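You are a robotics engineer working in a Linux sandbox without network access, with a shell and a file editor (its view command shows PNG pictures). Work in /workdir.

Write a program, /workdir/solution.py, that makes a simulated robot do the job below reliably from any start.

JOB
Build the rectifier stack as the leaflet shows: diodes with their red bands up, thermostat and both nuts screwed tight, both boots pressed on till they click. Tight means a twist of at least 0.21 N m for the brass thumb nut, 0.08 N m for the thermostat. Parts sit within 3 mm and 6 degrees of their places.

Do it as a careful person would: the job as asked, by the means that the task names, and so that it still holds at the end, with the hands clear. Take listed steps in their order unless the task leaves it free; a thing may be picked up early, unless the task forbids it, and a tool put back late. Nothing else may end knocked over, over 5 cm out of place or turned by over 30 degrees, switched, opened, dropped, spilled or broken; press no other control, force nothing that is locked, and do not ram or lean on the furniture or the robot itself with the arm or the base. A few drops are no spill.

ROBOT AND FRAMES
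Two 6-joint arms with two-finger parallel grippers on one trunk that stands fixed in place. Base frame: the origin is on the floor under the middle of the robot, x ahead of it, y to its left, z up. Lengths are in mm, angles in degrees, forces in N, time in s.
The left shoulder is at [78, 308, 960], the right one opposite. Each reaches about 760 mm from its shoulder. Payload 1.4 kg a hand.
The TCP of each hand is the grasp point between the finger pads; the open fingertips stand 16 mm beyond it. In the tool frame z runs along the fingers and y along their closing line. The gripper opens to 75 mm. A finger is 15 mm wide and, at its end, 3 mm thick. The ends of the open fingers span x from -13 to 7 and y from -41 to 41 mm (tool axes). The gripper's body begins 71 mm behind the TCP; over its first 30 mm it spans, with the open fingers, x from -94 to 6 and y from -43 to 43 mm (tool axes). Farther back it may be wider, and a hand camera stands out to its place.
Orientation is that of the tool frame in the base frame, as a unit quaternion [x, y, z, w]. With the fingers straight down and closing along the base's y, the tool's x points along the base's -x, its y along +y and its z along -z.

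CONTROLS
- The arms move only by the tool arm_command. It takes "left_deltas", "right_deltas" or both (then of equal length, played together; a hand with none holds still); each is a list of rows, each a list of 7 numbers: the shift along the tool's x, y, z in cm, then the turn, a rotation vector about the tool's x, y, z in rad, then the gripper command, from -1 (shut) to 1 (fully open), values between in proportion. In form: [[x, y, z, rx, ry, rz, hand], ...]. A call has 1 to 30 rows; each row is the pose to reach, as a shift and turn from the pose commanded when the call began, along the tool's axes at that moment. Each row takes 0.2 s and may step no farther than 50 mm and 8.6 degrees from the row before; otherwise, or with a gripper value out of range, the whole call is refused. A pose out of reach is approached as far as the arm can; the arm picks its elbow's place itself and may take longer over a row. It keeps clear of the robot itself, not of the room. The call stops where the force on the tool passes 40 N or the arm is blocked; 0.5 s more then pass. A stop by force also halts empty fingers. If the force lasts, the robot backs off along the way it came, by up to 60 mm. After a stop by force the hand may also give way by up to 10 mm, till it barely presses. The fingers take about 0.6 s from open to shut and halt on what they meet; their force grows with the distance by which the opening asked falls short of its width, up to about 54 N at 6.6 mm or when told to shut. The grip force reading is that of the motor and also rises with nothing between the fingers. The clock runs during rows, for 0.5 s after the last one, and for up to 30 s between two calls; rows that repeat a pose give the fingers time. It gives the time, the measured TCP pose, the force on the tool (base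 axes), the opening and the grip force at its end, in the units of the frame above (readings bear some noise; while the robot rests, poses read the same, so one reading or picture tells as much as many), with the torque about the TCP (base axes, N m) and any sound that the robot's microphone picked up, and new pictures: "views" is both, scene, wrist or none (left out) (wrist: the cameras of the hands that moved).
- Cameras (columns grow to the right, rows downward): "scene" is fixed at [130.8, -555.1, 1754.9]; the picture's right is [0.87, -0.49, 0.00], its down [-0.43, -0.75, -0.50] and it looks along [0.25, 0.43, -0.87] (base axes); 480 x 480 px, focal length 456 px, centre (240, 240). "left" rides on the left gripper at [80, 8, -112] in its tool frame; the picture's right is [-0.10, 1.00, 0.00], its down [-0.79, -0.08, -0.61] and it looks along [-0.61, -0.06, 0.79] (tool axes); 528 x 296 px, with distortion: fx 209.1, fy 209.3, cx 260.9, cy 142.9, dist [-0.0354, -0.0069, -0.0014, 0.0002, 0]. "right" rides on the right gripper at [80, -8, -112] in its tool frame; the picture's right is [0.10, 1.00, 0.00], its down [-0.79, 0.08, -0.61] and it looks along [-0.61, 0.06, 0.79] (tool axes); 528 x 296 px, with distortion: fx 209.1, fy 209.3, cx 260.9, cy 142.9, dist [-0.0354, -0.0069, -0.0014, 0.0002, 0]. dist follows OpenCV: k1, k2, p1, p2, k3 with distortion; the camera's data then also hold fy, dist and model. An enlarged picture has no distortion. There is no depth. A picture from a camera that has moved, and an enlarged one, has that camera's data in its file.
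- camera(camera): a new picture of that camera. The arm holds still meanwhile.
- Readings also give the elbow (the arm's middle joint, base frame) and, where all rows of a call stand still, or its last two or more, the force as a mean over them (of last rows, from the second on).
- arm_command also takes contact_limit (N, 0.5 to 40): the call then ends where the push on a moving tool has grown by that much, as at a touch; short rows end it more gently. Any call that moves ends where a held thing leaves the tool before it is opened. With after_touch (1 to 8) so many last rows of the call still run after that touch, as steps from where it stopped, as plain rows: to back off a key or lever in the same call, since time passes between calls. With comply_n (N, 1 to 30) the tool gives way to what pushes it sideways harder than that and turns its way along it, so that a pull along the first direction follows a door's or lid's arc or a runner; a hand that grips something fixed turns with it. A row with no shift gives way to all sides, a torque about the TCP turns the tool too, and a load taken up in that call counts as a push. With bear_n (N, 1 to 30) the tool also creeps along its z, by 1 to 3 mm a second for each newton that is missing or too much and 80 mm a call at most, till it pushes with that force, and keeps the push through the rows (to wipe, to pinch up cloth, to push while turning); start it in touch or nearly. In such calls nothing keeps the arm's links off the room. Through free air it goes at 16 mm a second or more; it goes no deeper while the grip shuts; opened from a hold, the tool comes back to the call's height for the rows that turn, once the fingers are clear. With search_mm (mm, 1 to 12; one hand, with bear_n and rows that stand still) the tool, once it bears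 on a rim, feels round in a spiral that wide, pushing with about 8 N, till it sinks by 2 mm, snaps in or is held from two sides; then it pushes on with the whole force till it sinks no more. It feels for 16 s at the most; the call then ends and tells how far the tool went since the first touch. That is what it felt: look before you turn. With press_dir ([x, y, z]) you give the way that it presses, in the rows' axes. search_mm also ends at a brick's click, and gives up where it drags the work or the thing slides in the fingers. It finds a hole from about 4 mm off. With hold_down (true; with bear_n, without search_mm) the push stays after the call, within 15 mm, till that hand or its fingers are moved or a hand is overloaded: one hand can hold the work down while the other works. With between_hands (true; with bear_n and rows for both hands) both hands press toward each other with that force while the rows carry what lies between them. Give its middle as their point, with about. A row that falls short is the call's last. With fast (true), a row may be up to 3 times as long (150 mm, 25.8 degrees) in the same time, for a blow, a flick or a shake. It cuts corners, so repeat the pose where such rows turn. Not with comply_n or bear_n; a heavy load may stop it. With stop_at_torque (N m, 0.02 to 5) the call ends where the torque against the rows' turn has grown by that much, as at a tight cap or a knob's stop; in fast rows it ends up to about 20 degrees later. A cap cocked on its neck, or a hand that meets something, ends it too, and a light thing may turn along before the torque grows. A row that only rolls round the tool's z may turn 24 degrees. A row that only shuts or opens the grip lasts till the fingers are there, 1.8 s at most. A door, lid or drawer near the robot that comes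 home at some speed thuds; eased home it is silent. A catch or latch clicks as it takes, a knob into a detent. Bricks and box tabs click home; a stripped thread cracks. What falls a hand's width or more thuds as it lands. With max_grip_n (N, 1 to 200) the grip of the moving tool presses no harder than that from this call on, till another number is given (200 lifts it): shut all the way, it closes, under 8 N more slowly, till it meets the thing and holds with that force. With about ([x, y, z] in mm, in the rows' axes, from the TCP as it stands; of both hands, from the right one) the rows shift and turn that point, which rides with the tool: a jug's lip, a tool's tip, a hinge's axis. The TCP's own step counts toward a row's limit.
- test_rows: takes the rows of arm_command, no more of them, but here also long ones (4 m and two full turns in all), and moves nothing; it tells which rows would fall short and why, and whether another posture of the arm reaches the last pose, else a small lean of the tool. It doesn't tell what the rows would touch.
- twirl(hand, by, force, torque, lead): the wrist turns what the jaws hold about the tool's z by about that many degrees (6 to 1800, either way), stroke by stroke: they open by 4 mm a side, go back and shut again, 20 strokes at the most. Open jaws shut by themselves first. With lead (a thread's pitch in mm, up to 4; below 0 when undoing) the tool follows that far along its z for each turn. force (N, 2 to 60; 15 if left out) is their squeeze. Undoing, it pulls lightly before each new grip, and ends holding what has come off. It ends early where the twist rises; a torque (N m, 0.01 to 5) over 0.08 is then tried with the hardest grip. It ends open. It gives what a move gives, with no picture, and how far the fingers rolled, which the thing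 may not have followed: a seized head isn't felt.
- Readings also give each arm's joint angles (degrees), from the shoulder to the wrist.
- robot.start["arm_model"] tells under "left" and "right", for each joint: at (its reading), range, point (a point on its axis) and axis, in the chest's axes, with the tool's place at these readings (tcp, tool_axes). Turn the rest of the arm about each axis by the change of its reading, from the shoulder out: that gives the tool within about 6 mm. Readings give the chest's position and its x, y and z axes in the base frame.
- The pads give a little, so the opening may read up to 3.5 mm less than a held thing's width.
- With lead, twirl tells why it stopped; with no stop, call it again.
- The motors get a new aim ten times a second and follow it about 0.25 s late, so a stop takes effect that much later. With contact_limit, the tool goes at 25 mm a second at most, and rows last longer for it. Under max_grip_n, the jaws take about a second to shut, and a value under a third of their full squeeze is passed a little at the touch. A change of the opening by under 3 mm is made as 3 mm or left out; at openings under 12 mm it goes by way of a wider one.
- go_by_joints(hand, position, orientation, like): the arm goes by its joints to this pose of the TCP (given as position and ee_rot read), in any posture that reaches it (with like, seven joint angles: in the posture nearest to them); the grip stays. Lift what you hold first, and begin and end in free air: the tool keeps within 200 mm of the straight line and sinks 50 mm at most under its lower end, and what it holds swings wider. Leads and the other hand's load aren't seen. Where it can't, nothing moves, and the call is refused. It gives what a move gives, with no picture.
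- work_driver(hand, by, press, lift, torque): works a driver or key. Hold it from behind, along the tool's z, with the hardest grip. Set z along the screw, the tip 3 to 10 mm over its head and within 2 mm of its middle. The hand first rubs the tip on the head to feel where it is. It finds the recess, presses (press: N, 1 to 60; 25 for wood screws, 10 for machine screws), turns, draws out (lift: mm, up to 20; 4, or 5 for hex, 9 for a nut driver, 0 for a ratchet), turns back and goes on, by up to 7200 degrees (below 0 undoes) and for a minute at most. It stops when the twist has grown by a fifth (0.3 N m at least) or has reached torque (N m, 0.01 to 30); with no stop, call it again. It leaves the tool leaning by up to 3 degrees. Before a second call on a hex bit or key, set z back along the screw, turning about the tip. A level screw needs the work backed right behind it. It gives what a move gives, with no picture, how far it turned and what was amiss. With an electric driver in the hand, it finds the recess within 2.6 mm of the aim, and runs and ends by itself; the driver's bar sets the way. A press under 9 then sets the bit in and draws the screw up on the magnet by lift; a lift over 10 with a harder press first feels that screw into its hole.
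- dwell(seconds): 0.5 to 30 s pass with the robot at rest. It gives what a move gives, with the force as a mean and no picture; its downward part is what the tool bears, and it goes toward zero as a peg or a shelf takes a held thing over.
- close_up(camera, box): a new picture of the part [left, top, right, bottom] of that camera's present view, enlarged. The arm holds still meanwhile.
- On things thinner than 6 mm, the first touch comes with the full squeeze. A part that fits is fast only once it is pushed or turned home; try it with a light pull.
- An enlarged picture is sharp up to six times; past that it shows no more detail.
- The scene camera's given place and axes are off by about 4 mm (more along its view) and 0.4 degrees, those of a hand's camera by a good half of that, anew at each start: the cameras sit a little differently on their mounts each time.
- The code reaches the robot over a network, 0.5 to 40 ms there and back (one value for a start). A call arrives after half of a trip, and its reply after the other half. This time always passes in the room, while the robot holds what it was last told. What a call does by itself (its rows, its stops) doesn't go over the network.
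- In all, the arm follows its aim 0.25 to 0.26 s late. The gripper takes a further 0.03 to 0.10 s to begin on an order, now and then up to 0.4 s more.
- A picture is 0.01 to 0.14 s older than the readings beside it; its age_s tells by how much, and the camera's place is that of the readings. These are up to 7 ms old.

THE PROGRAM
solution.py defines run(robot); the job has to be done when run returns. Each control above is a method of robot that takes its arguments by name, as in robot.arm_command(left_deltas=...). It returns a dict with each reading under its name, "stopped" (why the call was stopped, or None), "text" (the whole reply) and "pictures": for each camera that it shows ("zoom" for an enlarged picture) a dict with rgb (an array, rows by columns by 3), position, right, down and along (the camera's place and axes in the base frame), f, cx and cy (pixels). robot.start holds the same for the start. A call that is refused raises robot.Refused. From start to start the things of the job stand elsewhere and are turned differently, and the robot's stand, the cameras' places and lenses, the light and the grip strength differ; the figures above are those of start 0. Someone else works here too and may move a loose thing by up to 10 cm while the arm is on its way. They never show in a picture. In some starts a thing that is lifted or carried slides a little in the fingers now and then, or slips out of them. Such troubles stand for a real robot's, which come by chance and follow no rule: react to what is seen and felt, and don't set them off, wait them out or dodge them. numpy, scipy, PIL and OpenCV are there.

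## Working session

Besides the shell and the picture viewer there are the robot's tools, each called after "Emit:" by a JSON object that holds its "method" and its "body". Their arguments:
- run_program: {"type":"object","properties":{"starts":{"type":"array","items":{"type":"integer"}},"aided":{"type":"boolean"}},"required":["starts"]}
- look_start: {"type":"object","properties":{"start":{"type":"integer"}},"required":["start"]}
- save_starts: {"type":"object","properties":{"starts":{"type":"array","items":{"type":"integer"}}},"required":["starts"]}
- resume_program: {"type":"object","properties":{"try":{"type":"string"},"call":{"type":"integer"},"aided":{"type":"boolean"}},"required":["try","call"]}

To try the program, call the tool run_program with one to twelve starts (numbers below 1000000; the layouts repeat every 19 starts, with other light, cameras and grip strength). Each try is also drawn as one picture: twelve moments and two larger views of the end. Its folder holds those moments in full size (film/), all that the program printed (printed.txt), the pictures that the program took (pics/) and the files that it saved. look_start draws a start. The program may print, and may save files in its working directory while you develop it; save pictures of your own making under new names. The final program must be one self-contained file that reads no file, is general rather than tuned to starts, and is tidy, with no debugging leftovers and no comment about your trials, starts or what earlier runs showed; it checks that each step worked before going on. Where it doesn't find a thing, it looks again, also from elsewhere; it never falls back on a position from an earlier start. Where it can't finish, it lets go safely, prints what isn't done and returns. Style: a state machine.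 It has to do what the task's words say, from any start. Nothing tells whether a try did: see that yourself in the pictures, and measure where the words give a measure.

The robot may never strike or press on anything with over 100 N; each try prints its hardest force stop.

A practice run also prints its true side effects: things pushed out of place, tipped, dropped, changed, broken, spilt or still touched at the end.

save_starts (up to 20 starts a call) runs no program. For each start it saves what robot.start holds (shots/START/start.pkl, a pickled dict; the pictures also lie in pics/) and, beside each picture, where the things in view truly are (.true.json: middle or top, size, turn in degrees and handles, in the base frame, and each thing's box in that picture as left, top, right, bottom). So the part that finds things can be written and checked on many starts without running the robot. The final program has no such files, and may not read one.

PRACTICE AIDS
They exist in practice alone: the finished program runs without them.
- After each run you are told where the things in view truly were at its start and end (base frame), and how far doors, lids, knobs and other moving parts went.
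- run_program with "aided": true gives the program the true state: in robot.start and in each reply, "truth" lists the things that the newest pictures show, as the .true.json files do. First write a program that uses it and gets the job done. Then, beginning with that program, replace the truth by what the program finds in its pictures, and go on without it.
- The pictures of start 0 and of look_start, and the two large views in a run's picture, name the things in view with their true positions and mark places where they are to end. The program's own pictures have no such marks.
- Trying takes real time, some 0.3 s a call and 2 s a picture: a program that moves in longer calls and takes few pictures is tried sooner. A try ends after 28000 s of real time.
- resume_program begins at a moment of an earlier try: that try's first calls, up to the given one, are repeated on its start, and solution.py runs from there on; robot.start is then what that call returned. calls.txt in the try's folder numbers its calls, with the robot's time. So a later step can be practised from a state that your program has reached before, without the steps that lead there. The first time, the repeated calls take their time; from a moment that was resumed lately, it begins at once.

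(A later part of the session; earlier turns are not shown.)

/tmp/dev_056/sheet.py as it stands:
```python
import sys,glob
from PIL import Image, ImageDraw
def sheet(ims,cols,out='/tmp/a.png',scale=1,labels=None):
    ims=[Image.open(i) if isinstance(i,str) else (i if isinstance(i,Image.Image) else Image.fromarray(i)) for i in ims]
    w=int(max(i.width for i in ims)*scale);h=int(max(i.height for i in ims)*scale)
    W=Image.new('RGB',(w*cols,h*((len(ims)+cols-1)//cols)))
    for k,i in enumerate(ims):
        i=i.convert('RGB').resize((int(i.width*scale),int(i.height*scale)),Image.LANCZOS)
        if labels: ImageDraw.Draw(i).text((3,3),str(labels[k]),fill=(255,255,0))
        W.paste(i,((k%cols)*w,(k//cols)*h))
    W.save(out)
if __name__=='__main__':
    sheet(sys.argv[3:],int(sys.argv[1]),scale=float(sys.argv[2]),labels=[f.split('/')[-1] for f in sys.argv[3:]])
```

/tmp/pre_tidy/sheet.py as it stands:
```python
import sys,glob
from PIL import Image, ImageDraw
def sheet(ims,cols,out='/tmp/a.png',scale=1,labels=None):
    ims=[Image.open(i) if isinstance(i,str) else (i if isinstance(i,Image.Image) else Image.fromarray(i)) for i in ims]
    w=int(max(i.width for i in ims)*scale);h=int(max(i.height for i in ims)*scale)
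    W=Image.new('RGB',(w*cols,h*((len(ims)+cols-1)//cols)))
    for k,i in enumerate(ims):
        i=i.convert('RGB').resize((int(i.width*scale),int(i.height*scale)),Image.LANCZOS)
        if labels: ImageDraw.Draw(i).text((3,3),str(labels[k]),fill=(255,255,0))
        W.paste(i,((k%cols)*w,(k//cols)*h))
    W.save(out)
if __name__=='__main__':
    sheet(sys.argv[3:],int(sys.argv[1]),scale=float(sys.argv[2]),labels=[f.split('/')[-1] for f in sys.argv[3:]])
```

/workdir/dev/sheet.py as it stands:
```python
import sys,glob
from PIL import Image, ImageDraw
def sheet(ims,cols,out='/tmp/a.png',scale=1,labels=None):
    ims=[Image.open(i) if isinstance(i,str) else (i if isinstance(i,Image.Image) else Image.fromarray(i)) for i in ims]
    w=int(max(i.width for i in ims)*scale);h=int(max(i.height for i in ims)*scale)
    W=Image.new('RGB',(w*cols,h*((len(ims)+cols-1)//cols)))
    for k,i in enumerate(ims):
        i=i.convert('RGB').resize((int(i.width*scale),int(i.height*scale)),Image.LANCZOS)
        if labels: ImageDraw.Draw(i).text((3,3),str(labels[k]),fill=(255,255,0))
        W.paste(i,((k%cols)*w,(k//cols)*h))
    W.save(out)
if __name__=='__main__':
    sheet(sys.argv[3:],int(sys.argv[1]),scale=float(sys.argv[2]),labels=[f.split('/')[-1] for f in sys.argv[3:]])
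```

Emit:
{"method": "run_program", "body": {"starts": [300,301,302,303,304,305,306,307,308,309]}}

```text
start 300: the program ran to its end; ended at 1946 s after 952 calls; force stops 0; side effects: none; picture: runs/057_start300/film.png
truly, at the start (base frame, mm): lower heat sink middle [361.0, -146.0, 785.0], turned -20.0 degrees; lower bus bar middle [543.0, 129.0, 752.0], turned -97.0 degrees; upper bus bar middle [520.0, -421.0, 759.0], turned 2.0 degrees; diode locator middle [635.0, -181.0, 745.0], turned -80.0 degrees; disc diode middle [403.0, 350.0, 740.0], turned -76.0 degrees; disc diode middle [322.0, 5.0, 740.0], turned -70.0 degrees; disc diode middle [292.0, 208.0, 740.0], turned -178.0 degrees; upper heat sink middle [789.0, 199.0, 748.0], turned 124.0 degrees; stud sleeve middle [289.0, -563.0, 748.0], turned -50.0 degrees; insulating collar middle [494.0, -661.0, 734.0], turned -79.0 degrees; thrust washer middle [554.0, -644.0, 743.0], turned -82.0 degrees; stud sleeve middle [383.0, -605.0, 748.0], turned 59.0 degrees; insulating collar middle [698.0, -332.0, 734.0], turned 48.0 degrees; thrust washer middle [606.0, -638.0, 743.0], turned -82.0 degrees; blue terminal boot middle [482.0, 302.0, 739.0], turned 50.0 degrees; red terminal boot middle [666.0, 195.0, 739.0], turned 150.0 degrees
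truly, at the end (base frame, mm): lower heat sink middle [352.0, -71.0, 785.0], turned -44.0 degrees; lower bus bar middle [328.0, -96.0, 785.0], turned -44.0 degrees; upper bus bar middle [329.0, -95.0, 809.0], turned -44.0 degrees; diode locator middle [351.0, -71.0, 782.0], turned 136.0 degrees; disc diode middle [390.0, -109.0, 789.0], turned -103.0 degrees; disc diode middle [351.0, -70.0, 789.0], turned -39.0 degrees; disc diode middle [313.0, -34.0, 789.0], turned -132.0 degrees; upper heat sink middle [352.0, -71.0, 821.0], turned 136.0 degrees; insulating collar middle [282.0, -3.0, 817.0], turned -134.0 degrees; thrust washer middle [421.0, -138.0, 822.0], turned -12.0 degrees; blue terminal boot middle [257.0, -89.0, 791.0], turned 3.0 degrees; red terminal boot middle [338.0, -166.0, 814.0], turned -86.0 degrees; brass thumb nut middle [282.0, -3.0, 831.0], turned -116.0 degrees; brass thumb nut middle [421.0, -138.0, 830.0], turned -111.0 degrees; thermostat middle [315.0, -109.0, 789.0], turned -48.0 degrees
The rectifier stack is built.

start 301: the program ran to its end; ended at 1736 s after 831 calls; force stops 0; side effects: none; picture: runs/057_start301/film.png
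truly, at the start (base frame, mm): lower heat sink middle [404.0, -81.0, 785.0], turned 18.0 degrees; lower bus bar middle [524.0, 357.0, 751.0], turned -89.0 degrees; upper bus bar middle [580.0, -293.0, 752.0], turned -161.0 degrees; diode locator middle [644.0, -59.0, 745.0], turned -92.0 degrees; disc diode middle [565.0, 103.0, 740.0], turned -64.0 degrees; disc diode middle [406.0, 168.0, 740.0], turned 46.0 degrees; disc diode middle [401.0, 396.0, 740.0], turned 68.0 degrees; upper heat sink middle [752.0, 356.0, 748.0], turned -69.0 degrees; stud sleeve middle [366.0, -222.0, 748.0], turned 171.0 degrees; insulating collar middle [477.0, -275.0, 734.0], turned -85.0 degrees; thrust washer middle [629.0, -528.0, 743.0], turned -95.0 degrees; stud sleeve middle [284.0, -270.0, 748.0], turned -23.0 degrees; insulating collar middle [586.0, -209.0, 734.0], turned -14.0 degrees; thrust washer middle [681.0, -533.0, 743.0], turned -95.0 degrees; blue terminal boot middle [423.0, 101.0, 739.0], turned 178.0 degrees; red terminal boot middle [279.0, 292.0, 739.0], turned -98.0 degrees
truly, at the end (base frame, mm): lower heat sink middle [342.0, -38.0, 785.0], turned 45.0 degrees; lower bus bar middle [366.0, -62.0, 785.0], turned 44.0 degrees; upper bus bar middle [366.0, -62.0, 809.0], turned 44.0 degrees; diode locator middle [342.0, -37.0, 782.0], turned -135.0 degrees; disc diode middle [342.0, -37.0, 789.0], turned 61.0 degrees; disc diode middle [380.0, 1.0, 789.0], turned -7.0 degrees; upper heat sink middle [343.0, -37.0, 821.0], turned -136.0 degrees; stud sleeve middle [273.0, -106.0, 793.0], turned -102.0 degrees; insulating collar middle [272.0, -106.0, 817.0], turned -29.0 degrees; thrust washer middle [272.0, -106.0, 822.0], turned 36.0 degrees; stud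 sleeve middle [412.0, 30.0, 793.0], turned -80.0 degrees; insulating collar middle [411.0, 30.0, 816.0], turned 13.0 degrees; thrust washer middle [410.0, 30.0, 822.0], turned -69.0 degrees; blue terminal boot middle [357.0, -132.0, 791.0], turned -64.0 degrees; red terminal boot middle [437.0, -55.0, 814.0], turned -64.0 degrees; brass thumb nut middle [273.0, -106.0, 831.0], turned -80.0 degrees
The rectifier stack is built.

start 302: the program ran to its end; ended at 1704 s after 830 calls; force stops 0; side effects: none; picture: runs/057_start302/film.png
truly, at the start (base frame, mm): lower heat sink middle [500.0, -61.0, 785.0], turned 102.0 degrees; lower bus bar middle [510.0, 361.0, 752.0], turned -82.0 degrees; upper bus bar middle [553.0, -431.0, 748.0], turned -21.0 degrees; diode locator middle [661.0, 142.0, 745.0], turned -90.0 degrees; disc diode middle [591.0, 562.0, 740.0], turned 82.0 degrees; disc diode middle [416.0, 197.0, 740.0], turned -57.0 degrees; disc diode middle [527.0, 119.0, 740.0], turned -98.0 degrees; upper heat sink middle [721.0, 435.0, 748.0], turned -58.0 degrees; stud sleeve middle [299.0, -346.0, 748.0], turned 21.0 degrees; insulating collar middle [703.0, -276.0, 734.0], turned -104.0 degrees; thrust washer middle [516.0, -476.0, 744.0], turned -79.0 degrees; stud sleeve middle [419.0, 117.0, 748.0], turned 33.0 degrees; insulating collar middle [681.0, -195.0, 734.0], turned -179.0 degrees; thrust washer middle [567.0, -466.0, 743.0], turned -79.0 degrees; blue terminal boot middle [283.0, 443.0, 739.0], turned -69.0 degrees; red terminal boot middle [247.0, 332.0, 739.0], turned 89.0 degrees
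truly, at the end (base frame, mm): lower heat sink middle [352.0, -27.0, 785.0], turned 43.0 degrees; lower bus bar middle [376.0, -51.0, 785.0], turned 43.0 degrees; upper bus bar middle [376.0, -51.0, 809.0], turned 43.0 degrees; diode locator middle [352.0, -27.0, 782.0], turned -137.0 degrees; disc diode middle [313.0, -63.0, 789.0], turned -59.0 degrees; disc diode middle [352.0, -26.0, 789.0], turned -115.0 degrees; upper heat sink middle [353.0, -27.0, 821.0], turned -137.0 degrees; insulating collar middle [422.0, 40.0, 816.0], turned 42.0 degrees; thrust washer middle [281.0, -94.0, 822.0], turned 51.0 degrees; stud sleeve middle [282.0, -94.0, 793.0], turned -36.0 degrees; insulating collar middle [281.0, -93.0, 817.0], turned -139.0 degrees; thrust washer middle [422.0, 39.0, 822.0], turned 22.0 degrees; blue terminal boot middle [366.0, -122.0, 791.0], turned -77.0 degrees; red terminal boot middle [447.0, -46.0, 814.0], turned -77.0 degrees; brass thumb nut middle [423.0, 39.0, 830.0], turned 175.0 degrees; brass thumb nut middle [281.0, -94.0, 831.0], turned -131.0 degrees
The rectifier stack is built.

start 303: the program ran to its end; ended at 1878 s after 901 calls; force stops 0; side effects: none; picture: runs/057_start303/film.png
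truly, at the start (base frame, mm): lower heat sink middle [511.0, 97.0, 785.0], turned -85.0 degrees; lower bus bar middle [370.0, 486.0, 740.0], turned -19.0 degrees; upper bus bar middle [658.0, -244.0, 751.0], turned -134.0 degrees; diode locator middle [655.0, 100.0, 745.0], turned -96.0 degrees; disc diode middle [564.0, 546.0, 740.0], turned -28.0 degrees; disc diode middle [377.0, 171.0, 740.0], turned 83.0 degrees; disc diode middle [354.0, 267.0, 740.0], turned -109.0 degrees; upper heat sink middle [722.0, 470.0, 748.0], turned 74.0 degrees; stud sleeve middle [371.0, -11.0, 748.0], turned -170.0 degrees; insulating collar middle [320.0, 46.0, 734.0], turned 121.0 degrees; thrust washer middle [418.0, -298.0, 743.0], turned -126.0 degrees; stud sleeve middle [298.0, -368.0, 748.0], turned -85.0 degrees; insulating collar middle [474.0, -93.0, 734.0], turned -10.0 degrees; thrust washer middle [460.0, -329.0, 743.0], turned -126.0 degrees; blue terminal boot middle [267.0, 616.0, 739.0], turned -72.0 degrees; red terminal boot middle [281.0, 310.0, 739.0], turned 64.0 degrees
truly, at the end (base frame, mm): lower heat sink middle [440.0, 0.0, 785.0], turned -100.0 degrees; lower bus bar middle [406.0, 5.0, 785.0], turned -100.0 degrees; upper bus bar middle [407.0, 5.0, 809.0], turned -100.0 degrees; diode locator middle [439.0, -1.0, 782.0], turned -100.0 degrees; disc diode middle [430.0, -52.0, 789.0], turned -128.0 degrees; disc diode middle [439.0, -1.0, 789.0], turned 88.0 degrees; disc diode middle [448.0, 52.0, 789.0], turned -165.0 degrees; upper heat sink middle [439.0, -1.0, 821.0], turned 79.0 degrees; stud sleeve middle [422.0, -96.0, 793.0], turned -179.0 degrees; insulating collar middle [458.0, 95.0, 817.0], turned -74.0 degrees; thrust washer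 middle [458.0, 95.0, 822.0], turned -125.0 degrees; stud sleeve middle [457.0, 95.0, 793.0], turned -89.0 degrees; insulating collar middle [423.0, -96.0, 816.0], turned 21.0 degrees; thrust washer middle [423.0, -96.0, 822.0], turned -95.0 degrees; blue terminal boot middle [373.0, 68.0, 791.0], turned 167.0 degrees; red terminal boot middle [353.0, -42.0, 814.0], turned 164.0 degrees
The rectifier stack is built.

start 304: the program ran to its end; ended at 1890 s after 923 calls; force stops 0; side effects: none; picture: runs/057_start304/film.png
truly, at the start (base frame, mm): lower heat sink middle [509.0, 70.0, 785.0], turned -99.0 degrees; lower bus bar middle [552.0, 395.0, 752.0], turned -90.0 degrees; upper bus bar middle [527.0, -205.0, 748.0], turned 154.0 degrees; diode locator middle [681.0, 70.0, 745.0], turned -82.0 degrees; disc diode middle [420.0, 355.0, 740.0], turned -126.0 degrees; disc diode middle [347.0, 439.0, 740.0], turned 25.0 degrees; disc diode middle [352.0, 165.0, 740.0], turned -121.0 degrees; upper heat sink middle [767.0, 454.0, 748.0], turned 18.0 degrees; stud sleeve middle [405.0, -368.0, 748.0], turned 154.0 degrees; insulating collar middle [358.0, 25.0, 734.0], turned -57.0 degrees; thrust washer middle [539.0, -370.0, 743.0], turned -89.0 degrees; stud sleeve middle [257.0, -198.0, 748.0], turned -51.0 degrees; insulating collar middle [473.0, -398.0, 734.0], turned -167.0 degrees; thrust washer middle [591.0, -369.0, 743.0], turned -89.0 degrees; blue terminal boot middle [333.0, 511.0, 739.0], turned -55.0 degrees; red terminal boot middle [341.0, 361.0, 739.0], turned 105.0 degrees
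truly, at the end (base frame, mm): lower heat sink middle [398.0, 50.0, 785.0], turned -56.0 degrees; lower bus bar middle [370.0, 32.0, 785.0], turned -56.0 degrees; upper bus bar middle [370.0, 32.0, 809.0], turned -57.0 degrees; diode locator middle [397.0, 50.0, 782.0], turned 124.0 degrees; disc diode middle [397.0, 50.0, 789.0], turned -138.0 degrees; disc diode middle [367.0, 94.0, 789.0], turned 10.0 degrees; disc diode middle [426.0, 5.0, 789.0], turned 175.0 degrees; upper heat sink middle [399.0, 50.0, 821.0], turned -57.0 degrees; stud sleeve middle [451.0, -31.0, 793.0], turned 180.0 degrees; insulating collar middle [344.0, 131.0, 817.0], turned -92.0 degrees; thrust washer middle [344.0, 131.0, 822.0], turned 60.0 degrees; stud sleeve middle [344.0, 131.0, 793.0], turned -90.0 degrees; insulating collar middle [452.0, -30.0, 816.0], turned 146.0 degrees; thrust washer middle [452.0, -30.0, 822.0], turned 44.0 degrees; blue terminal boot middle [302.0, 54.0, 791.0], turned -145.0 degrees; red terminal boot middle [363.0, -39.0, 814.0], turned -149.0 degrees
The rectifier stack is built.

start 305: the program ran to its end; ended at 1612 s after 823 calls; force stops 0; side effects: none; picture: runs/057_start305/film.png
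truly, at the start (base frame, mm): lower heat sink middle [347.0, 195.0, 785.0], turned 175.0 degrees; lower bus bar middle [520.0, 504.0, 752.0], turned -87.0 degrees; upper bus bar middle [331.0, -137.0, 748.0], turned -38.0 degrees; diode locator middle [625.0, 187.0, 745.0], turned -79.0 degrees; disc diode middle [364.0, 412.0, 740.0], turned 164.0 degrees; disc diode middle [272.0, 367.0, 740.0], turned 179.0 degrees; disc diode middle [408.0, 324.0, 740.0], turned 15.0 degrees; upper heat sink middle [639.0, 446.0, 748.0], turned -90.0 degrees; stud sleeve middle [516.0, 195.0, 748.0], turned 16.0 degrees; insulating collar middle [535.0, 150.0, 734.0], turned -128.0 degrees; thrust washer middle [481.0, -330.0, 743.0], turned -79.0 degrees; stud sleeve middle [733.0, -80.0, 748.0], turned 69.0 degrees; insulating collar middle [584.0, -17.0, 734.0], turned 176.0 degrees; thrust washer middle [532.0, -320.0, 743.0], turned -79.0 degrees; blue terminal boot middle [336.0, 486.0, 739.0], turned -162.0 degrees; red terminal boot middle [332.0, 549.0, 739.0], turned 108.0 degrees
truly, at the end (base frame, mm): lower heat sink middle [341.0, 121.0, 785.0], turned 146.0 degrees; lower bus bar middle [358.0, 149.0, 785.0], turned 146.0 degrees; upper bus bar middle [359.0, 148.0, 809.0], turned 146.0 degrees; diode locator middle [340.0, 122.0, 782.0], turned -34.0 degrees; disc diode middle [295.0, 152.0, 789.0], turned 116.0 degrees; disc diode middle [383.0, 93.0, 789.0], turned -140.0 degrees; disc diode middle [340.0, 123.0, 789.0], turned -49.0 degrees; upper heat sink middle [341.0, 121.0, 821.0], turned 146.0 degrees; stud sleeve middle [421.0, 67.0, 793.0], turned 0.0 degrees; insulating collar middle [421.0, 67.0, 817.0], turned -152.0 degrees; thrust washer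 middle [421.0, 67.0, 822.0], turned 72.0 degrees; insulating collar middle [260.0, 175.0, 816.0], turned -85.0 degrees; thrust washer middle [260.0, 174.0, 822.0], turned 95.0 degrees; blue terminal boot middle [429.0, 155.0, 791.0], turned 97.0 degrees; red terminal boot middle [338.0, 217.0, 814.0], turned 87.0 degrees; brass thumb nut middle [421.0, 67.0, 831.0], turned -139.0 degrees
The rectifier stack is built.

start 306: the program ran to its end; ended at 1700 s after 840 calls; force stops 0; side effects: none; picture: runs/057_start306/film.png
truly, at the start (base frame, mm): lower heat sink middle [387.0, -81.0, 785.0], turned 3.0 degrees; lower bus bar middle [538.0, 231.0, 752.0], turned -87.0 degrees; upper bus bar middle [374.0, -385.0, 747.0], turned 165.0 degrees; diode locator middle [657.0, -60.0, 745.0], turned -77.0 degrees; disc diode middle [506.0, 402.0, 740.0], turned 152.0 degrees; disc diode middle [311.0, 178.0, 740.0], turned 143.0 degrees; disc diode middle [237.0, 316.0, 740.0], turned 146.0 degrees; upper heat sink middle [757.0, 346.0, 748.0], turned -82.0 degrees; stud sleeve middle [447.0, -249.0, 748.0], turned -160.0 degrees; insulating collar middle [635.0, -599.0, 734.0], turned 177.0 degrees; thrust washer middle [531.0, -564.0, 743.0], turned -70.0 degrees; stud sleeve middle [636.0, -284.0, 748.0], turned -71.0 degrees; insulating collar middle [441.0, -567.0, 734.0], turned 84.0 degrees; thrust washer middle [579.0, -546.0, 743.0], turned -70.0 degrees; blue terminal boot middle [407.0, 268.0, 739.0], turned -32.0 degrees; red terminal boot middle [632.0, 105.0, 739.0], turned 98.0 degrees
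truly, at the end (base frame, mm): lower heat sink middle [351.0, -38.0, 785.0], turned -12.0 degrees; lower bus bar middle [345.0, -71.0, 785.0], turned -11.0 degrees; upper bus bar middle [345.0, -71.0, 809.0], turned -12.0 degrees; diode locator middle [352.0, -38.0, 782.0], turned -12.0 degrees; disc diode middle [404.0, -48.0, 789.0], turned 111.0 degrees; disc diode middle [352.0, -37.0, 789.0], turned 42.0 degrees; disc diode middle [301.0, -27.0, 789.0], turned 59.0 degrees; upper heat sink middle [352.0, -38.0, 821.0], turned -11.0 degrees; stud sleeve middle [256.0, -19.0, 793.0], turned -113.0 degrees; insulating collar middle [446.0, -57.0, 816.0], turned -168.0 degrees; thrust washer middle [256.0, -19.0, 822.0], turned 6.0 degrees; stud sleeve middle [446.0, -58.0, 793.0], turned -46.0 degrees; insulating collar middle [256.0, -18.0, 817.0], turned 99.0 degrees; thrust washer middle [446.0, -58.0, 822.0], turned -12.0 degrees; blue terminal boot middle [282.0, -104.0, 791.0], turned 149.0 degrees; brass thumb nut middle [446.0, -58.0, 830.0], turned 59.0 degrees
The rectifier stack is built.

start 307: the program ran to its end; ended at 1862 s after 894 calls; force stops 0; side effects: none; picture: runs/057_start307/film.png
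truly, at the start (base frame, mm): lower heat sink middle [545.0, 85.0, 785.0], turned -90.0 degrees; lower bus bar middle [591.0, 360.0, 752.0], turned 105.0 degrees; upper bus bar middle [644.0, -225.0, 749.0], turned 158.0 degrees; diode locator middle [724.0, 35.0, 745.0], turned -103.0 degrees; disc diode middle [398.0, 589.0, 740.0], turned 27.0 degrees; disc diode middle [357.0, 173.0, 740.0], turned 116.0 degrees; disc diode middle [386.0, 414.0, 740.0], turned -65.0 degrees; upper heat sink middle [731.0, 381.0, 748.0], turned -88.0 degrees; stud sleeve middle [340.0, -360.0, 748.0], turned 102.0 degrees; insulating collar middle [442.0, -186.0, 734.0], turned 3.0 degrees; thrust washer middle [565.0, -411.0, 743.0], turned -82.0 degrees; stud sleeve middle [646.0, 105.0, 748.0], turned 56.0 degrees; insulating collar middle [490.0, -71.0, 734.0], turned 131.0 degrees; blue terminal boot middle [449.0, 501.0, 739.0], turned -75.0 degrees; red terminal boot middle [397.0, 237.0, 739.0], turned 96.0 degrees; brass thumb nut middle [452.0, -270.0, 737.0], turned 154.0 degrees
truly, at the end (base frame, mm): lower heat sink middle [397.0, -25.0, 785.0], turned -123.0 degrees; lower bus bar middle [369.0, -7.0, 785.0], turned -123.0 degrees; upper bus bar middle [369.0, -8.0, 809.0], turned -124.0 degrees; diode locator middle [397.0, -25.0, 782.0], turned -124.0 degrees; disc diode middle [368.0, -68.0, 789.0], turned -96.0 degrees; disc diode middle [396.0, -24.0, 789.0], turned 113.0 degrees; disc diode middle [426.0, 20.0, 789.0], turned -113.0 degrees; upper heat sink middle [397.0, -26.0, 821.0], turned 56.0 degrees; stud sleeve middle [344.0, -106.0, 793.0], turned 135.0 degrees; insulating collar middle [451.0, 55.0, 817.0], turned 58.0 degrees; thrust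 washer middle [450.0, 55.0, 822.0], turned 33.0 degrees; insulating collar middle [345.0, -107.0, 816.0], turned 125.0 degrees; blue terminal boot middle [363.0, 64.0, 791.0], turned -160.0 degrees; red terminal boot middle [301.0, -29.0, 814.0], turned 141.0 degrees; brass thumb nut middle [450.0, 56.0, 831.0], turned 133.0 degrees; brass thumb nut middle [344.0, -107.0, 830.0], turned 12.0 degrees
The rectifier stack is built.

start 308: the program ran to its end; ended at 1692 s after 826 calls; force stops 0; side effects: none; picture: runs/057_start308/film.png
truly, at the start (base frame, mm): lower heat sink middle [406.0, 220.0, 785.0], turned 114.0 degrees; lower bus bar middle [495.0, 500.0, 752.0], turned -92.0 degrees; upper bus bar middle [581.0, -158.0, 744.0], turned -17.0 degrees; diode locator middle [585.0, 216.0, 745.0], turned -80.0 degrees; disc diode middle [238.0, 655.0, 740.0], turned 171.0 degrees; disc diode middle [287.0, 566.0, 740.0], turned 129.0 degrees; disc diode middle [494.0, 679.0, 740.0], turned -67.0 degrees; upper heat sink middle [738.0, 589.0, 748.0], turned 137.0 degrees; stud sleeve middle [180.0, 52.0, 748.0], turned -116.0 degrees; insulating collar middle [529.0, 35.0, 734.0], turned -159.0 degrees; thrust washer middle [538.0, -317.0, 743.0], turned -59.0 degrees; stud sleeve middle [306.0, 29.0, 748.0], turned -86.0 degrees; insulating collar middle [399.0, -304.0, 734.0], turned 156.0 degrees; thrust washer middle [582.0, -290.0, 743.0], turned -59.0 degrees; blue terminal boot middle [195.0, 592.0, 739.0], turned 72.0 degrees; red terminal boot middle [609.0, 379.0, 739.0], turned -145.0 degrees
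truly, at the end (base frame, mm): lower heat sink middle [340.0, 138.0, 785.0], turned 154.0 degrees; lower bus bar middle [355.0, 168.0, 785.0], turned 154.0 degrees; upper bus bar middle [354.0, 168.0, 809.0], turned 154.0 degrees; diode locator middle [339.0, 138.0, 782.0], turned 154.0 degrees; disc diode middle [386.0, 114.0, 789.0], turned 99.0 degrees; disc diode middle [339.0, 138.0, 789.0], turned 57.0 degrees; disc diode middle [291.0, 161.0, 789.0], turned -134.0 degrees; upper heat sink middle [341.0, 139.0, 821.0], turned 154.0 degrees; stud sleeve middle [253.0, 181.0, 793.0], turned -172.0 degrees; insulating collar middle [427.0, 95.0, 817.0], turned -131.0 degrees; thrust washer middle [253.0, 180.0, 822.0], turned 119.0 degrees; stud sleeve middle [427.0, 96.0, 793.0], turned -37.0 degrees; insulating collar middle [253.0, 181.0, 816.0], turned -26.0 degrees; thrust washer middle [427.0, 96.0, 822.0], turned 61.0 degrees; blue terminal boot middle [425.0, 184.0, 791.0], turned 105.0 degrees; red terminal boot middle [324.0, 233.0, 814.0], turned -54.0 degrees
The rectifier stack is built.

start 309: the program ran to its end; ended at 2003 s after 1146 calls; force stops 0; side effects: none; picture: runs/057_start309/film.png
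truly, at the start (base frame, mm): lower heat sink middle [343.0, -157.0, 785.0], turned -172.0 degrees; lower bus bar middle [529.0, 224.0, 752.0], turned -91.0 degrees; upper bus bar middle [425.0, -628.0, 740.0], turned -175.0 degrees; diode locator middle [544.0, -132.0, 745.0], turned -76.0 degrees; disc diode middle [509.0, 391.0, 740.0], turned -173.0 degrees; disc diode middle [447.0, -27.0, 740.0], turned -86.0 degrees; disc diode middle [221.0, 363.0, 740.0], turned -142.0 degrees; upper heat sink middle [637.0, 128.0, 748.0], turned 89.0 degrees; stud sleeve middle [594.0, -349.0, 748.0], turned -25.0 degrees; insulating collar middle [612.0, -530.0, 734.0], turned -45.0 degrees; thrust washer middle [476.0, -583.0, 743.0], turned -64.0 degrees; stud sleeve middle [367.0, -381.0, 748.0], turned 18.0 degrees; insulating collar middle [386.0, -334.0, 734.0], turned 111.0 degrees; thrust washer middle [523.0, -561.0, 743.0], turned -64.0 degrees; blue terminal boot middle [180.0, 32.0, 739.0], turned -105.0 degrees; red terminal boot middle [253.0, 148.0, 739.0], turned 44.0 degrees
truly, at the end (base frame, mm): lower heat sink middle [343.0, -157.0, 785.0], turned -172.0 degrees; lower bus bar middle [339.0, -124.0, 785.0], turned -172.0 degrees; upper bus bar middle [338.0, -123.0, 809.0], turned -172.0 degrees; diode locator middle [344.0, -157.0, 782.0], turned -172.0 degrees; disc diode middle [291.0, -164.0, 789.0], turned 135.0 degrees; disc diode middle [344.0, -158.0, 789.0], turned -123.0 degrees; disc diode middle [396.0, -151.0, 789.0], turned 91.0 degrees; upper heat sink middle [342.0, -156.0, 821.0], turned 8.0 degrees; stud sleeve middle [247.0, -170.0, 793.0], turned 64.0 degrees; insulating collar middle [250.0, -169.0, 839.0], turned -23.0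 degrees; thrust washer middle [476.0, -583.0, 743.0], turned -64.0 degrees; stud sleeve middle [439.0, -144.0, 793.0], turned 42.0 degrees; insulating collar middle [439.0, -144.0, 817.0], turned 180.0 degrees; thrust washer middle [523.0, -561.0, 743.0], turned -64.0 degrees; blue terminal boot middle [180.0, 32.0, 739.0], turned -105.0 degrees; red terminal boot middle [253.0, 148.0, 739.0], turned 44.0 degrees
Stopped: the collar could not be made out.
Not done: collar, washer, nut, blue boot, red boot, bar rest
```

```bash
cd /workdir/dev && ./sum.sh '057*309' all | cut -c1-600; grep -h -i "TROUBLE" ../runs/057*/trace.txt | cut -c1-200 | sort | uniq -c
```

```text
== 057_start309
  162 thermostat: 97SURVE 97rel CHECK0.86 151 [0.01 0.05 2.8] -0.55 0.23 CHECK0.75 175 [-0.06 -0.23 0.21] -0.36 0.36
  185 sleeve: CHECK0.78 97 [0.54 0.13 0.51] 0.27 0.24
  209 sleeve: CHECK0.74 94 [-0.31 0.56 0.66] 0.65 0.17
  258 lower bar: 209rel CHECK0.89 182 [-0.81 -0.03 0.44] 0.46 0.54
  286 locator: CHECK0.91 192 [-1.1 -0.14 0.71] 0.08 0.16
  303 diode: CHECK0.73 146 [-0.82 0.47 0.61] 0.03 0.75
  323 diode: CHECK0.67 137 [-0.20 0.11 -2.0] -2.0 1.3
  343 diode: CHECK0.64 144 [-0.52 -0.38 -0.01] -0.20 0.75
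  374 upper bar: CHECK0.78 208 [-0.08 -1.3 0.95] 0.16 0.20
  423 upper heat sink: 374rel 380INSPx 380rel CHECK0.77 597 [0.20 -1.1 0.12] -0.51 0.12
  443 collar: CHECK0.74 68 [-0.50 -0.66 -0.69] -1.1 1.0 taps2
   collar: CHECK0.29 108 [-1.8 -0.29 23.6] 23.8 15.9 NOT CHECK0.09 65 [0.09 0.36 -2.1] -2.2 0.03 473SEARC 478SURVE 524SEARC 529SURVE MISSING [collar] 572SURVE 619SEARC 624SURVE MISSING [collar] 667SURVE MISSING [collar] 711SURVE 758SEARC 763SURVE 809SEARC 814SURVE 860SEARC 867SEARC 872SURVE 918SEARC 923SURVE 969SEARC 974SURVE MISSING [collar] 1017SURVE 1064SEARC 1069SURVE 1115SEARC 1122SEARC 1129SEARC 1136SEARC 1143SEARC !the collar could not be made out taps5
  END 1146 cpu 452.3
      2    TROUBLE a part slipped out of the fingers
      1    TROUBLE the collar could not be made out
```

```bash
cd /workdir/dev && cat tr.sh flow.sh; ./sum.sh '057*30[0-8]' | grep -E '==|!|END|taps[5-9]' | cut -c1-240
```

```text
#!/bin/bash
# tr.sh RUNGLOB a b : trace lines between calls
awk -v a=$2 -v b=$3 '{ if ($1 ~ /^[0-9]+$/) n=$1; else if (($1=="."||$1=="~") && $2 ~ /^[0-9]+$/) n=$2; if (n>=a && n<=b) print }' /workdir/runs/$1/trace.txt | tr -s ' ' | cut -c1-${4:-150}
#!/bin/bash
# flow.sh RUNGLOB a b : states with their notes between two calls
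awk -v a=$2 -v b=$3 '/^[0-9]/{on=($1>=a&&$1<=b)} on' /workdir/runs/$1/trace.txt | grep -v "^   \.\|^   ~\|^   cpu" | cut -c1-170 | awk '/^[0-9]/{printf "%s%s",(NR>1?" | ":""),$1" "$2; next}{printf " {%s}",$0}' | tr -s ' ' | sed 's/{ /{/g'; echo
== 057_start300
  336 locator: 267rel !a part slipped out of the fingers 293RECOV 296SEARC
  END 952 cpu 257.8
== 057_start301
  END 831 cpu 202.2
== 057_start302
  END 830 cpu 190.9
== 057_start303
  END 901 cpu 242.6
== 057_start304
  END 923 cpu 261.1
== 057_start305
  406 upper bar: 347rel !a part slipped out of the fingers 372RECOV 375SEARC
  479 collar: taps5
  END 823 cpu 175.1
== 057_start306
  END 840 cpu 181.1
== 057_start307
  END 894 cpu 246.3
== 057_start308
  END 826 cpu 207.8
```

```bash
cd /workdir/dev && ./tr.sh '057*309' 443 479 170 | tac | awk '!/~/ || !s[$2 $3]++' | tac | head -110; ls ../runs/057_start309/o04[4-7]*.jpg | xargs -n1 basename | tr '\n' ' '
```

```text
 ~ 443 look_at_base 0.84/0.84 n116 d [0.33 0.05 0.44] r [-0.06 0.03 0.07]
 ~ 443 look_at_seat 0.74/0.76 n68 d [0.41 0.73 -1.1] r [0.93 0.46 -0.00]
 CHECK 0.74 68 [-0.50 -0.66 -0.69] -1.1 1.0 
443 CHOOSE_PART 
443 PLAN collar
 move build right lean 29 w 28 cost 7.1 from [616 -526 730] r 600 to [245 -170 813]
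443 INSPECT collar
 ~ 446 look_at 0.65/0.66 n135 d [-1.7 -0.56 -0.61] r [-0.44 -0.66 -0.24]
446 GRASP collar
 . 447 r grasp z 753.1 lag [-0.54 -0.27 1.4] [0.10 -0.00 0.10] F [3 -2 2] tq 0.01 gap 39.6 
 . 448 r grasp z 746.4 lag [-0.65 0.01 1.5] [0.00 -0.10 0.10] F [-7 4 4] tq 0.00 gap 39.6 
 . 449 r grasp z 746.0 lag [-0.64 0.22 3.7] [0.00 -0.10 0.10] F [-7 4 6] tq -0.04 gap 39.6 
 . 450 r grip z 746.3 lag [1.1 -0.78 4.0] [-0.40 -0.30 0.10] F [-3 1 2] tq -0.01 gap 26.6 
 . 451 r rise z 770.6 lag [-0.04 -0.44 -1.6] [-0.20 0.20 0.20] F [0 1 -1] tq 0.02 gap 26.6 
451 CARRY collar
 ~ 452 look_in_hand 0.63/0.63 n103 d [0.28 0.12 0.86] r [-0.25 0.79 0.08]
454 ALIGN collar
 ~ 456 look_at_base 0.89/0.89 n161 d [-0.90 -0.64 -0.05] r [-0.19 0.11 -0.07]
 ~ 456 look_in_hand 0.57/0.57 n90 d [2.2 -0.64 -4.1] r [0.72 1.8 -0.13]
456 INSERT collar
 . 457 r hover z 858.5 lag [-0.82 -0.15 0.05] [-0.00 0.10 0.10] F [0 0 0] tq -0.02 gap 26.6 
 . 458 r insert z 853.7 lag [4.3 2.8 3.4] [0.50 -1.2 0.10] F [-2 -2 8] tq 0.05 gap 26.6 
 . 459 r hover z 858.1 lag [-0.33 -0.12 -0.13] [-0.30 -0.20 0.10] F [1 0 -3] tq 0.03 gap 26.6 
 . 460 r insert z 852.3 lag [1.6 -0.28 2.1] [-0.40 -0.50 0.10] F [-2 -2 9] tq -0.01 gap 26.6 
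 . 461 r insert z 849.0 lag [2.8 0.27 2.8] [-0.30 -1.0 0.10] F [0 -1 10] tq 0.04 gap 26.6 
 . 462 r hover z 858.0 lag [0.27 -0.63 -0.22] [-0.30 -0.20 0.10] F [0 0 -2] tq 0.01 gap 26.6 
 . 463 r insert z 850.6 lag [0.72 -0.09 0.33] [-0.40 -0.30 0.30] F [1 -1 1] tq 0.02 gap 26.6 
 . 464 r insert z 848.1 lag [0.96 -0.84 1.9] [-0.50 -0.40 0.10] F [-3 -2 13] tq 0.02 gap 26.6 
464 LOWER collar
 . 465 r lower z 844.9 lag [1.8 -0.69 2.8] [-0.40 -0.70 0.10] F [-5 -3 15] tq -0.01 gap 26.6 
 . 466 r lower z 839.4 lag [2.8 -0.56 3.5] [-0.50 -0.90 0.30] F [-6 -5 21] tq -0.03 gap 26.8 
 . 467 r grip z 835.9 lag [0.48 -0.96 -0.02] [-0.40 -0.30 0.40] F [-1 1 1] tq 0.02 gap 36.7 
 . 468 r rise z 865.9 lag [0.24 -0.47 -0.08] [0.00 -0.20 0.30] F [-1 -1 -2] tq -0.05 gap 36.7 
468 VERIFY collar
 ~ 470 look_at_base 0.76/0.76 n157 d [0.30 -0.14 -0.24] r [-0.17 0.14 -0.09]
 ~ 470 look_at_seat 0.29/0.36 n108 d [1.7 0.57 -3.2] r [-1.6 15.7 -0.00]
 CHECK 0.29 108 [-1.8 -0.29 23.6] 23.8 15.9 NOT
 ~ 473 look_at_base 0.64/0.64 n175 d [-0.26 0.65 0.12] r [-0.08 -0.02 0.35]
 ~ 473 look_at_seat 0.17/0.20 n150 d [-3.1 0.34 -5.1] r [-4.8 -1.3 -0.00]
 CHECK 0.09 65 [0.09 0.36 -2.1] -2.2 0.03 
473 SEARCH collar
478 SURVEY 
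 . anchor 479 was [-0.02 -0.13 -0.11] now [-0.10 -0.10 0.10] 
 . anchor 482 was [-0.12 -0.23 -0.01] now [0.00 0.00 0.00] 
 . anchor 502 was [-0.89 -0.13 -0.52] now [0.10 -0.50 0.00] 
o0443_look_at_base.jpg o0443_look_at_seat.jpg o0446_look_at.jpg o0452_look_in_hand.jpg o0456_look_at_base.jpg o0456_look_in_hand.jpg o0470_look_at_base.jpg o0470_look_at_seat.jpg o0473_look_at_base.jpg o0473_look_at_seat.jpg 
```

```bash
cd /workdir/dev && R=../runs/057_start309; python3 sheet.py 3 1 $R/o0452_look_in_hand.jpg $R/o0456_look_in_hand.jpg $R/o0456_look_at_base.jpg $R/o0470_look_at_seat.jpg $R/o0473_look_at_seat.jpg $R/o0473_look_at_base.jpg
```

```text
(no output)
```

View /tmp/a.png

```text
read_image /tmp/a.png failed: ret.returncode=1, ret.stderr=b'convert: the picture is 6336x1184 pixels; each side may be at most 4096\n'
```

```bash
cd /workdir/dev && cat sheet.py; R=../runs/057_start309; python3 -c "
from PIL import Image
import glob
for f in sorted(glob.glob('$R/o04[5-7]*.jpg')): print(f[-28:],Image.open(f).size)"; python3 sheet.py 3 0.8 $R/o0452_look_in_hand.jpg $R/o0456_look_in_hand.jpg $R/o0470_look_at_seat.jpg $R/o0473_look_at_seat.jpg
```

```text
import sys,glob
from PIL import Image, ImageDraw
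def sheet(ims,cols,out='/tmp/a.png',scale=1,labels=None):
    ims=[Image.open(i) if isinstance(i,str) else (i if isinstance(i,Image.Image) else Image.fromarray(i)) for i in ims]
    w=int(max(i.width for i in ims)*scale);h=int(max(i.height for i in ims)*scale)
    W=Image.new('RGB',(w*cols,h*((len(ims)+cols-1)//cols)))
    for k,i in enumerate(ims):
        i=i.convert('RGB').resize((int(i.width*scale),int(i.height*scale)),Image.LANCZOS)
        if labels: ImageDraw.Draw(i).text((3,3),str(labels[k]),fill=(255,255,0))
        W.paste(i,((k%cols)*w,(k//cols)*h))
    W.save(out)
if __name__=='__main__':
    sheet(sys.argv[3:],int(sys.argv[1]),scale=float(sys.argv[2]),labels=[f.split('/')[-1] for f in sys.argv[3:]])
rt309/o0452_look_in_hand.jpg (1056, 592)
rt309/o0456_look_at_base.jpg (2112, 592)
rt309/o0456_look_in_hand.jpg (1056, 592)
rt309/o0470_look_at_base.jpg (2112, 592)
rt309/o0470_look_at_seat.jpg (1056, 592)
rt309/o0473_look_at_base.jpg (2112, 592)
rt309/o0473_look_at_seat.jpg (1056, 592)
```

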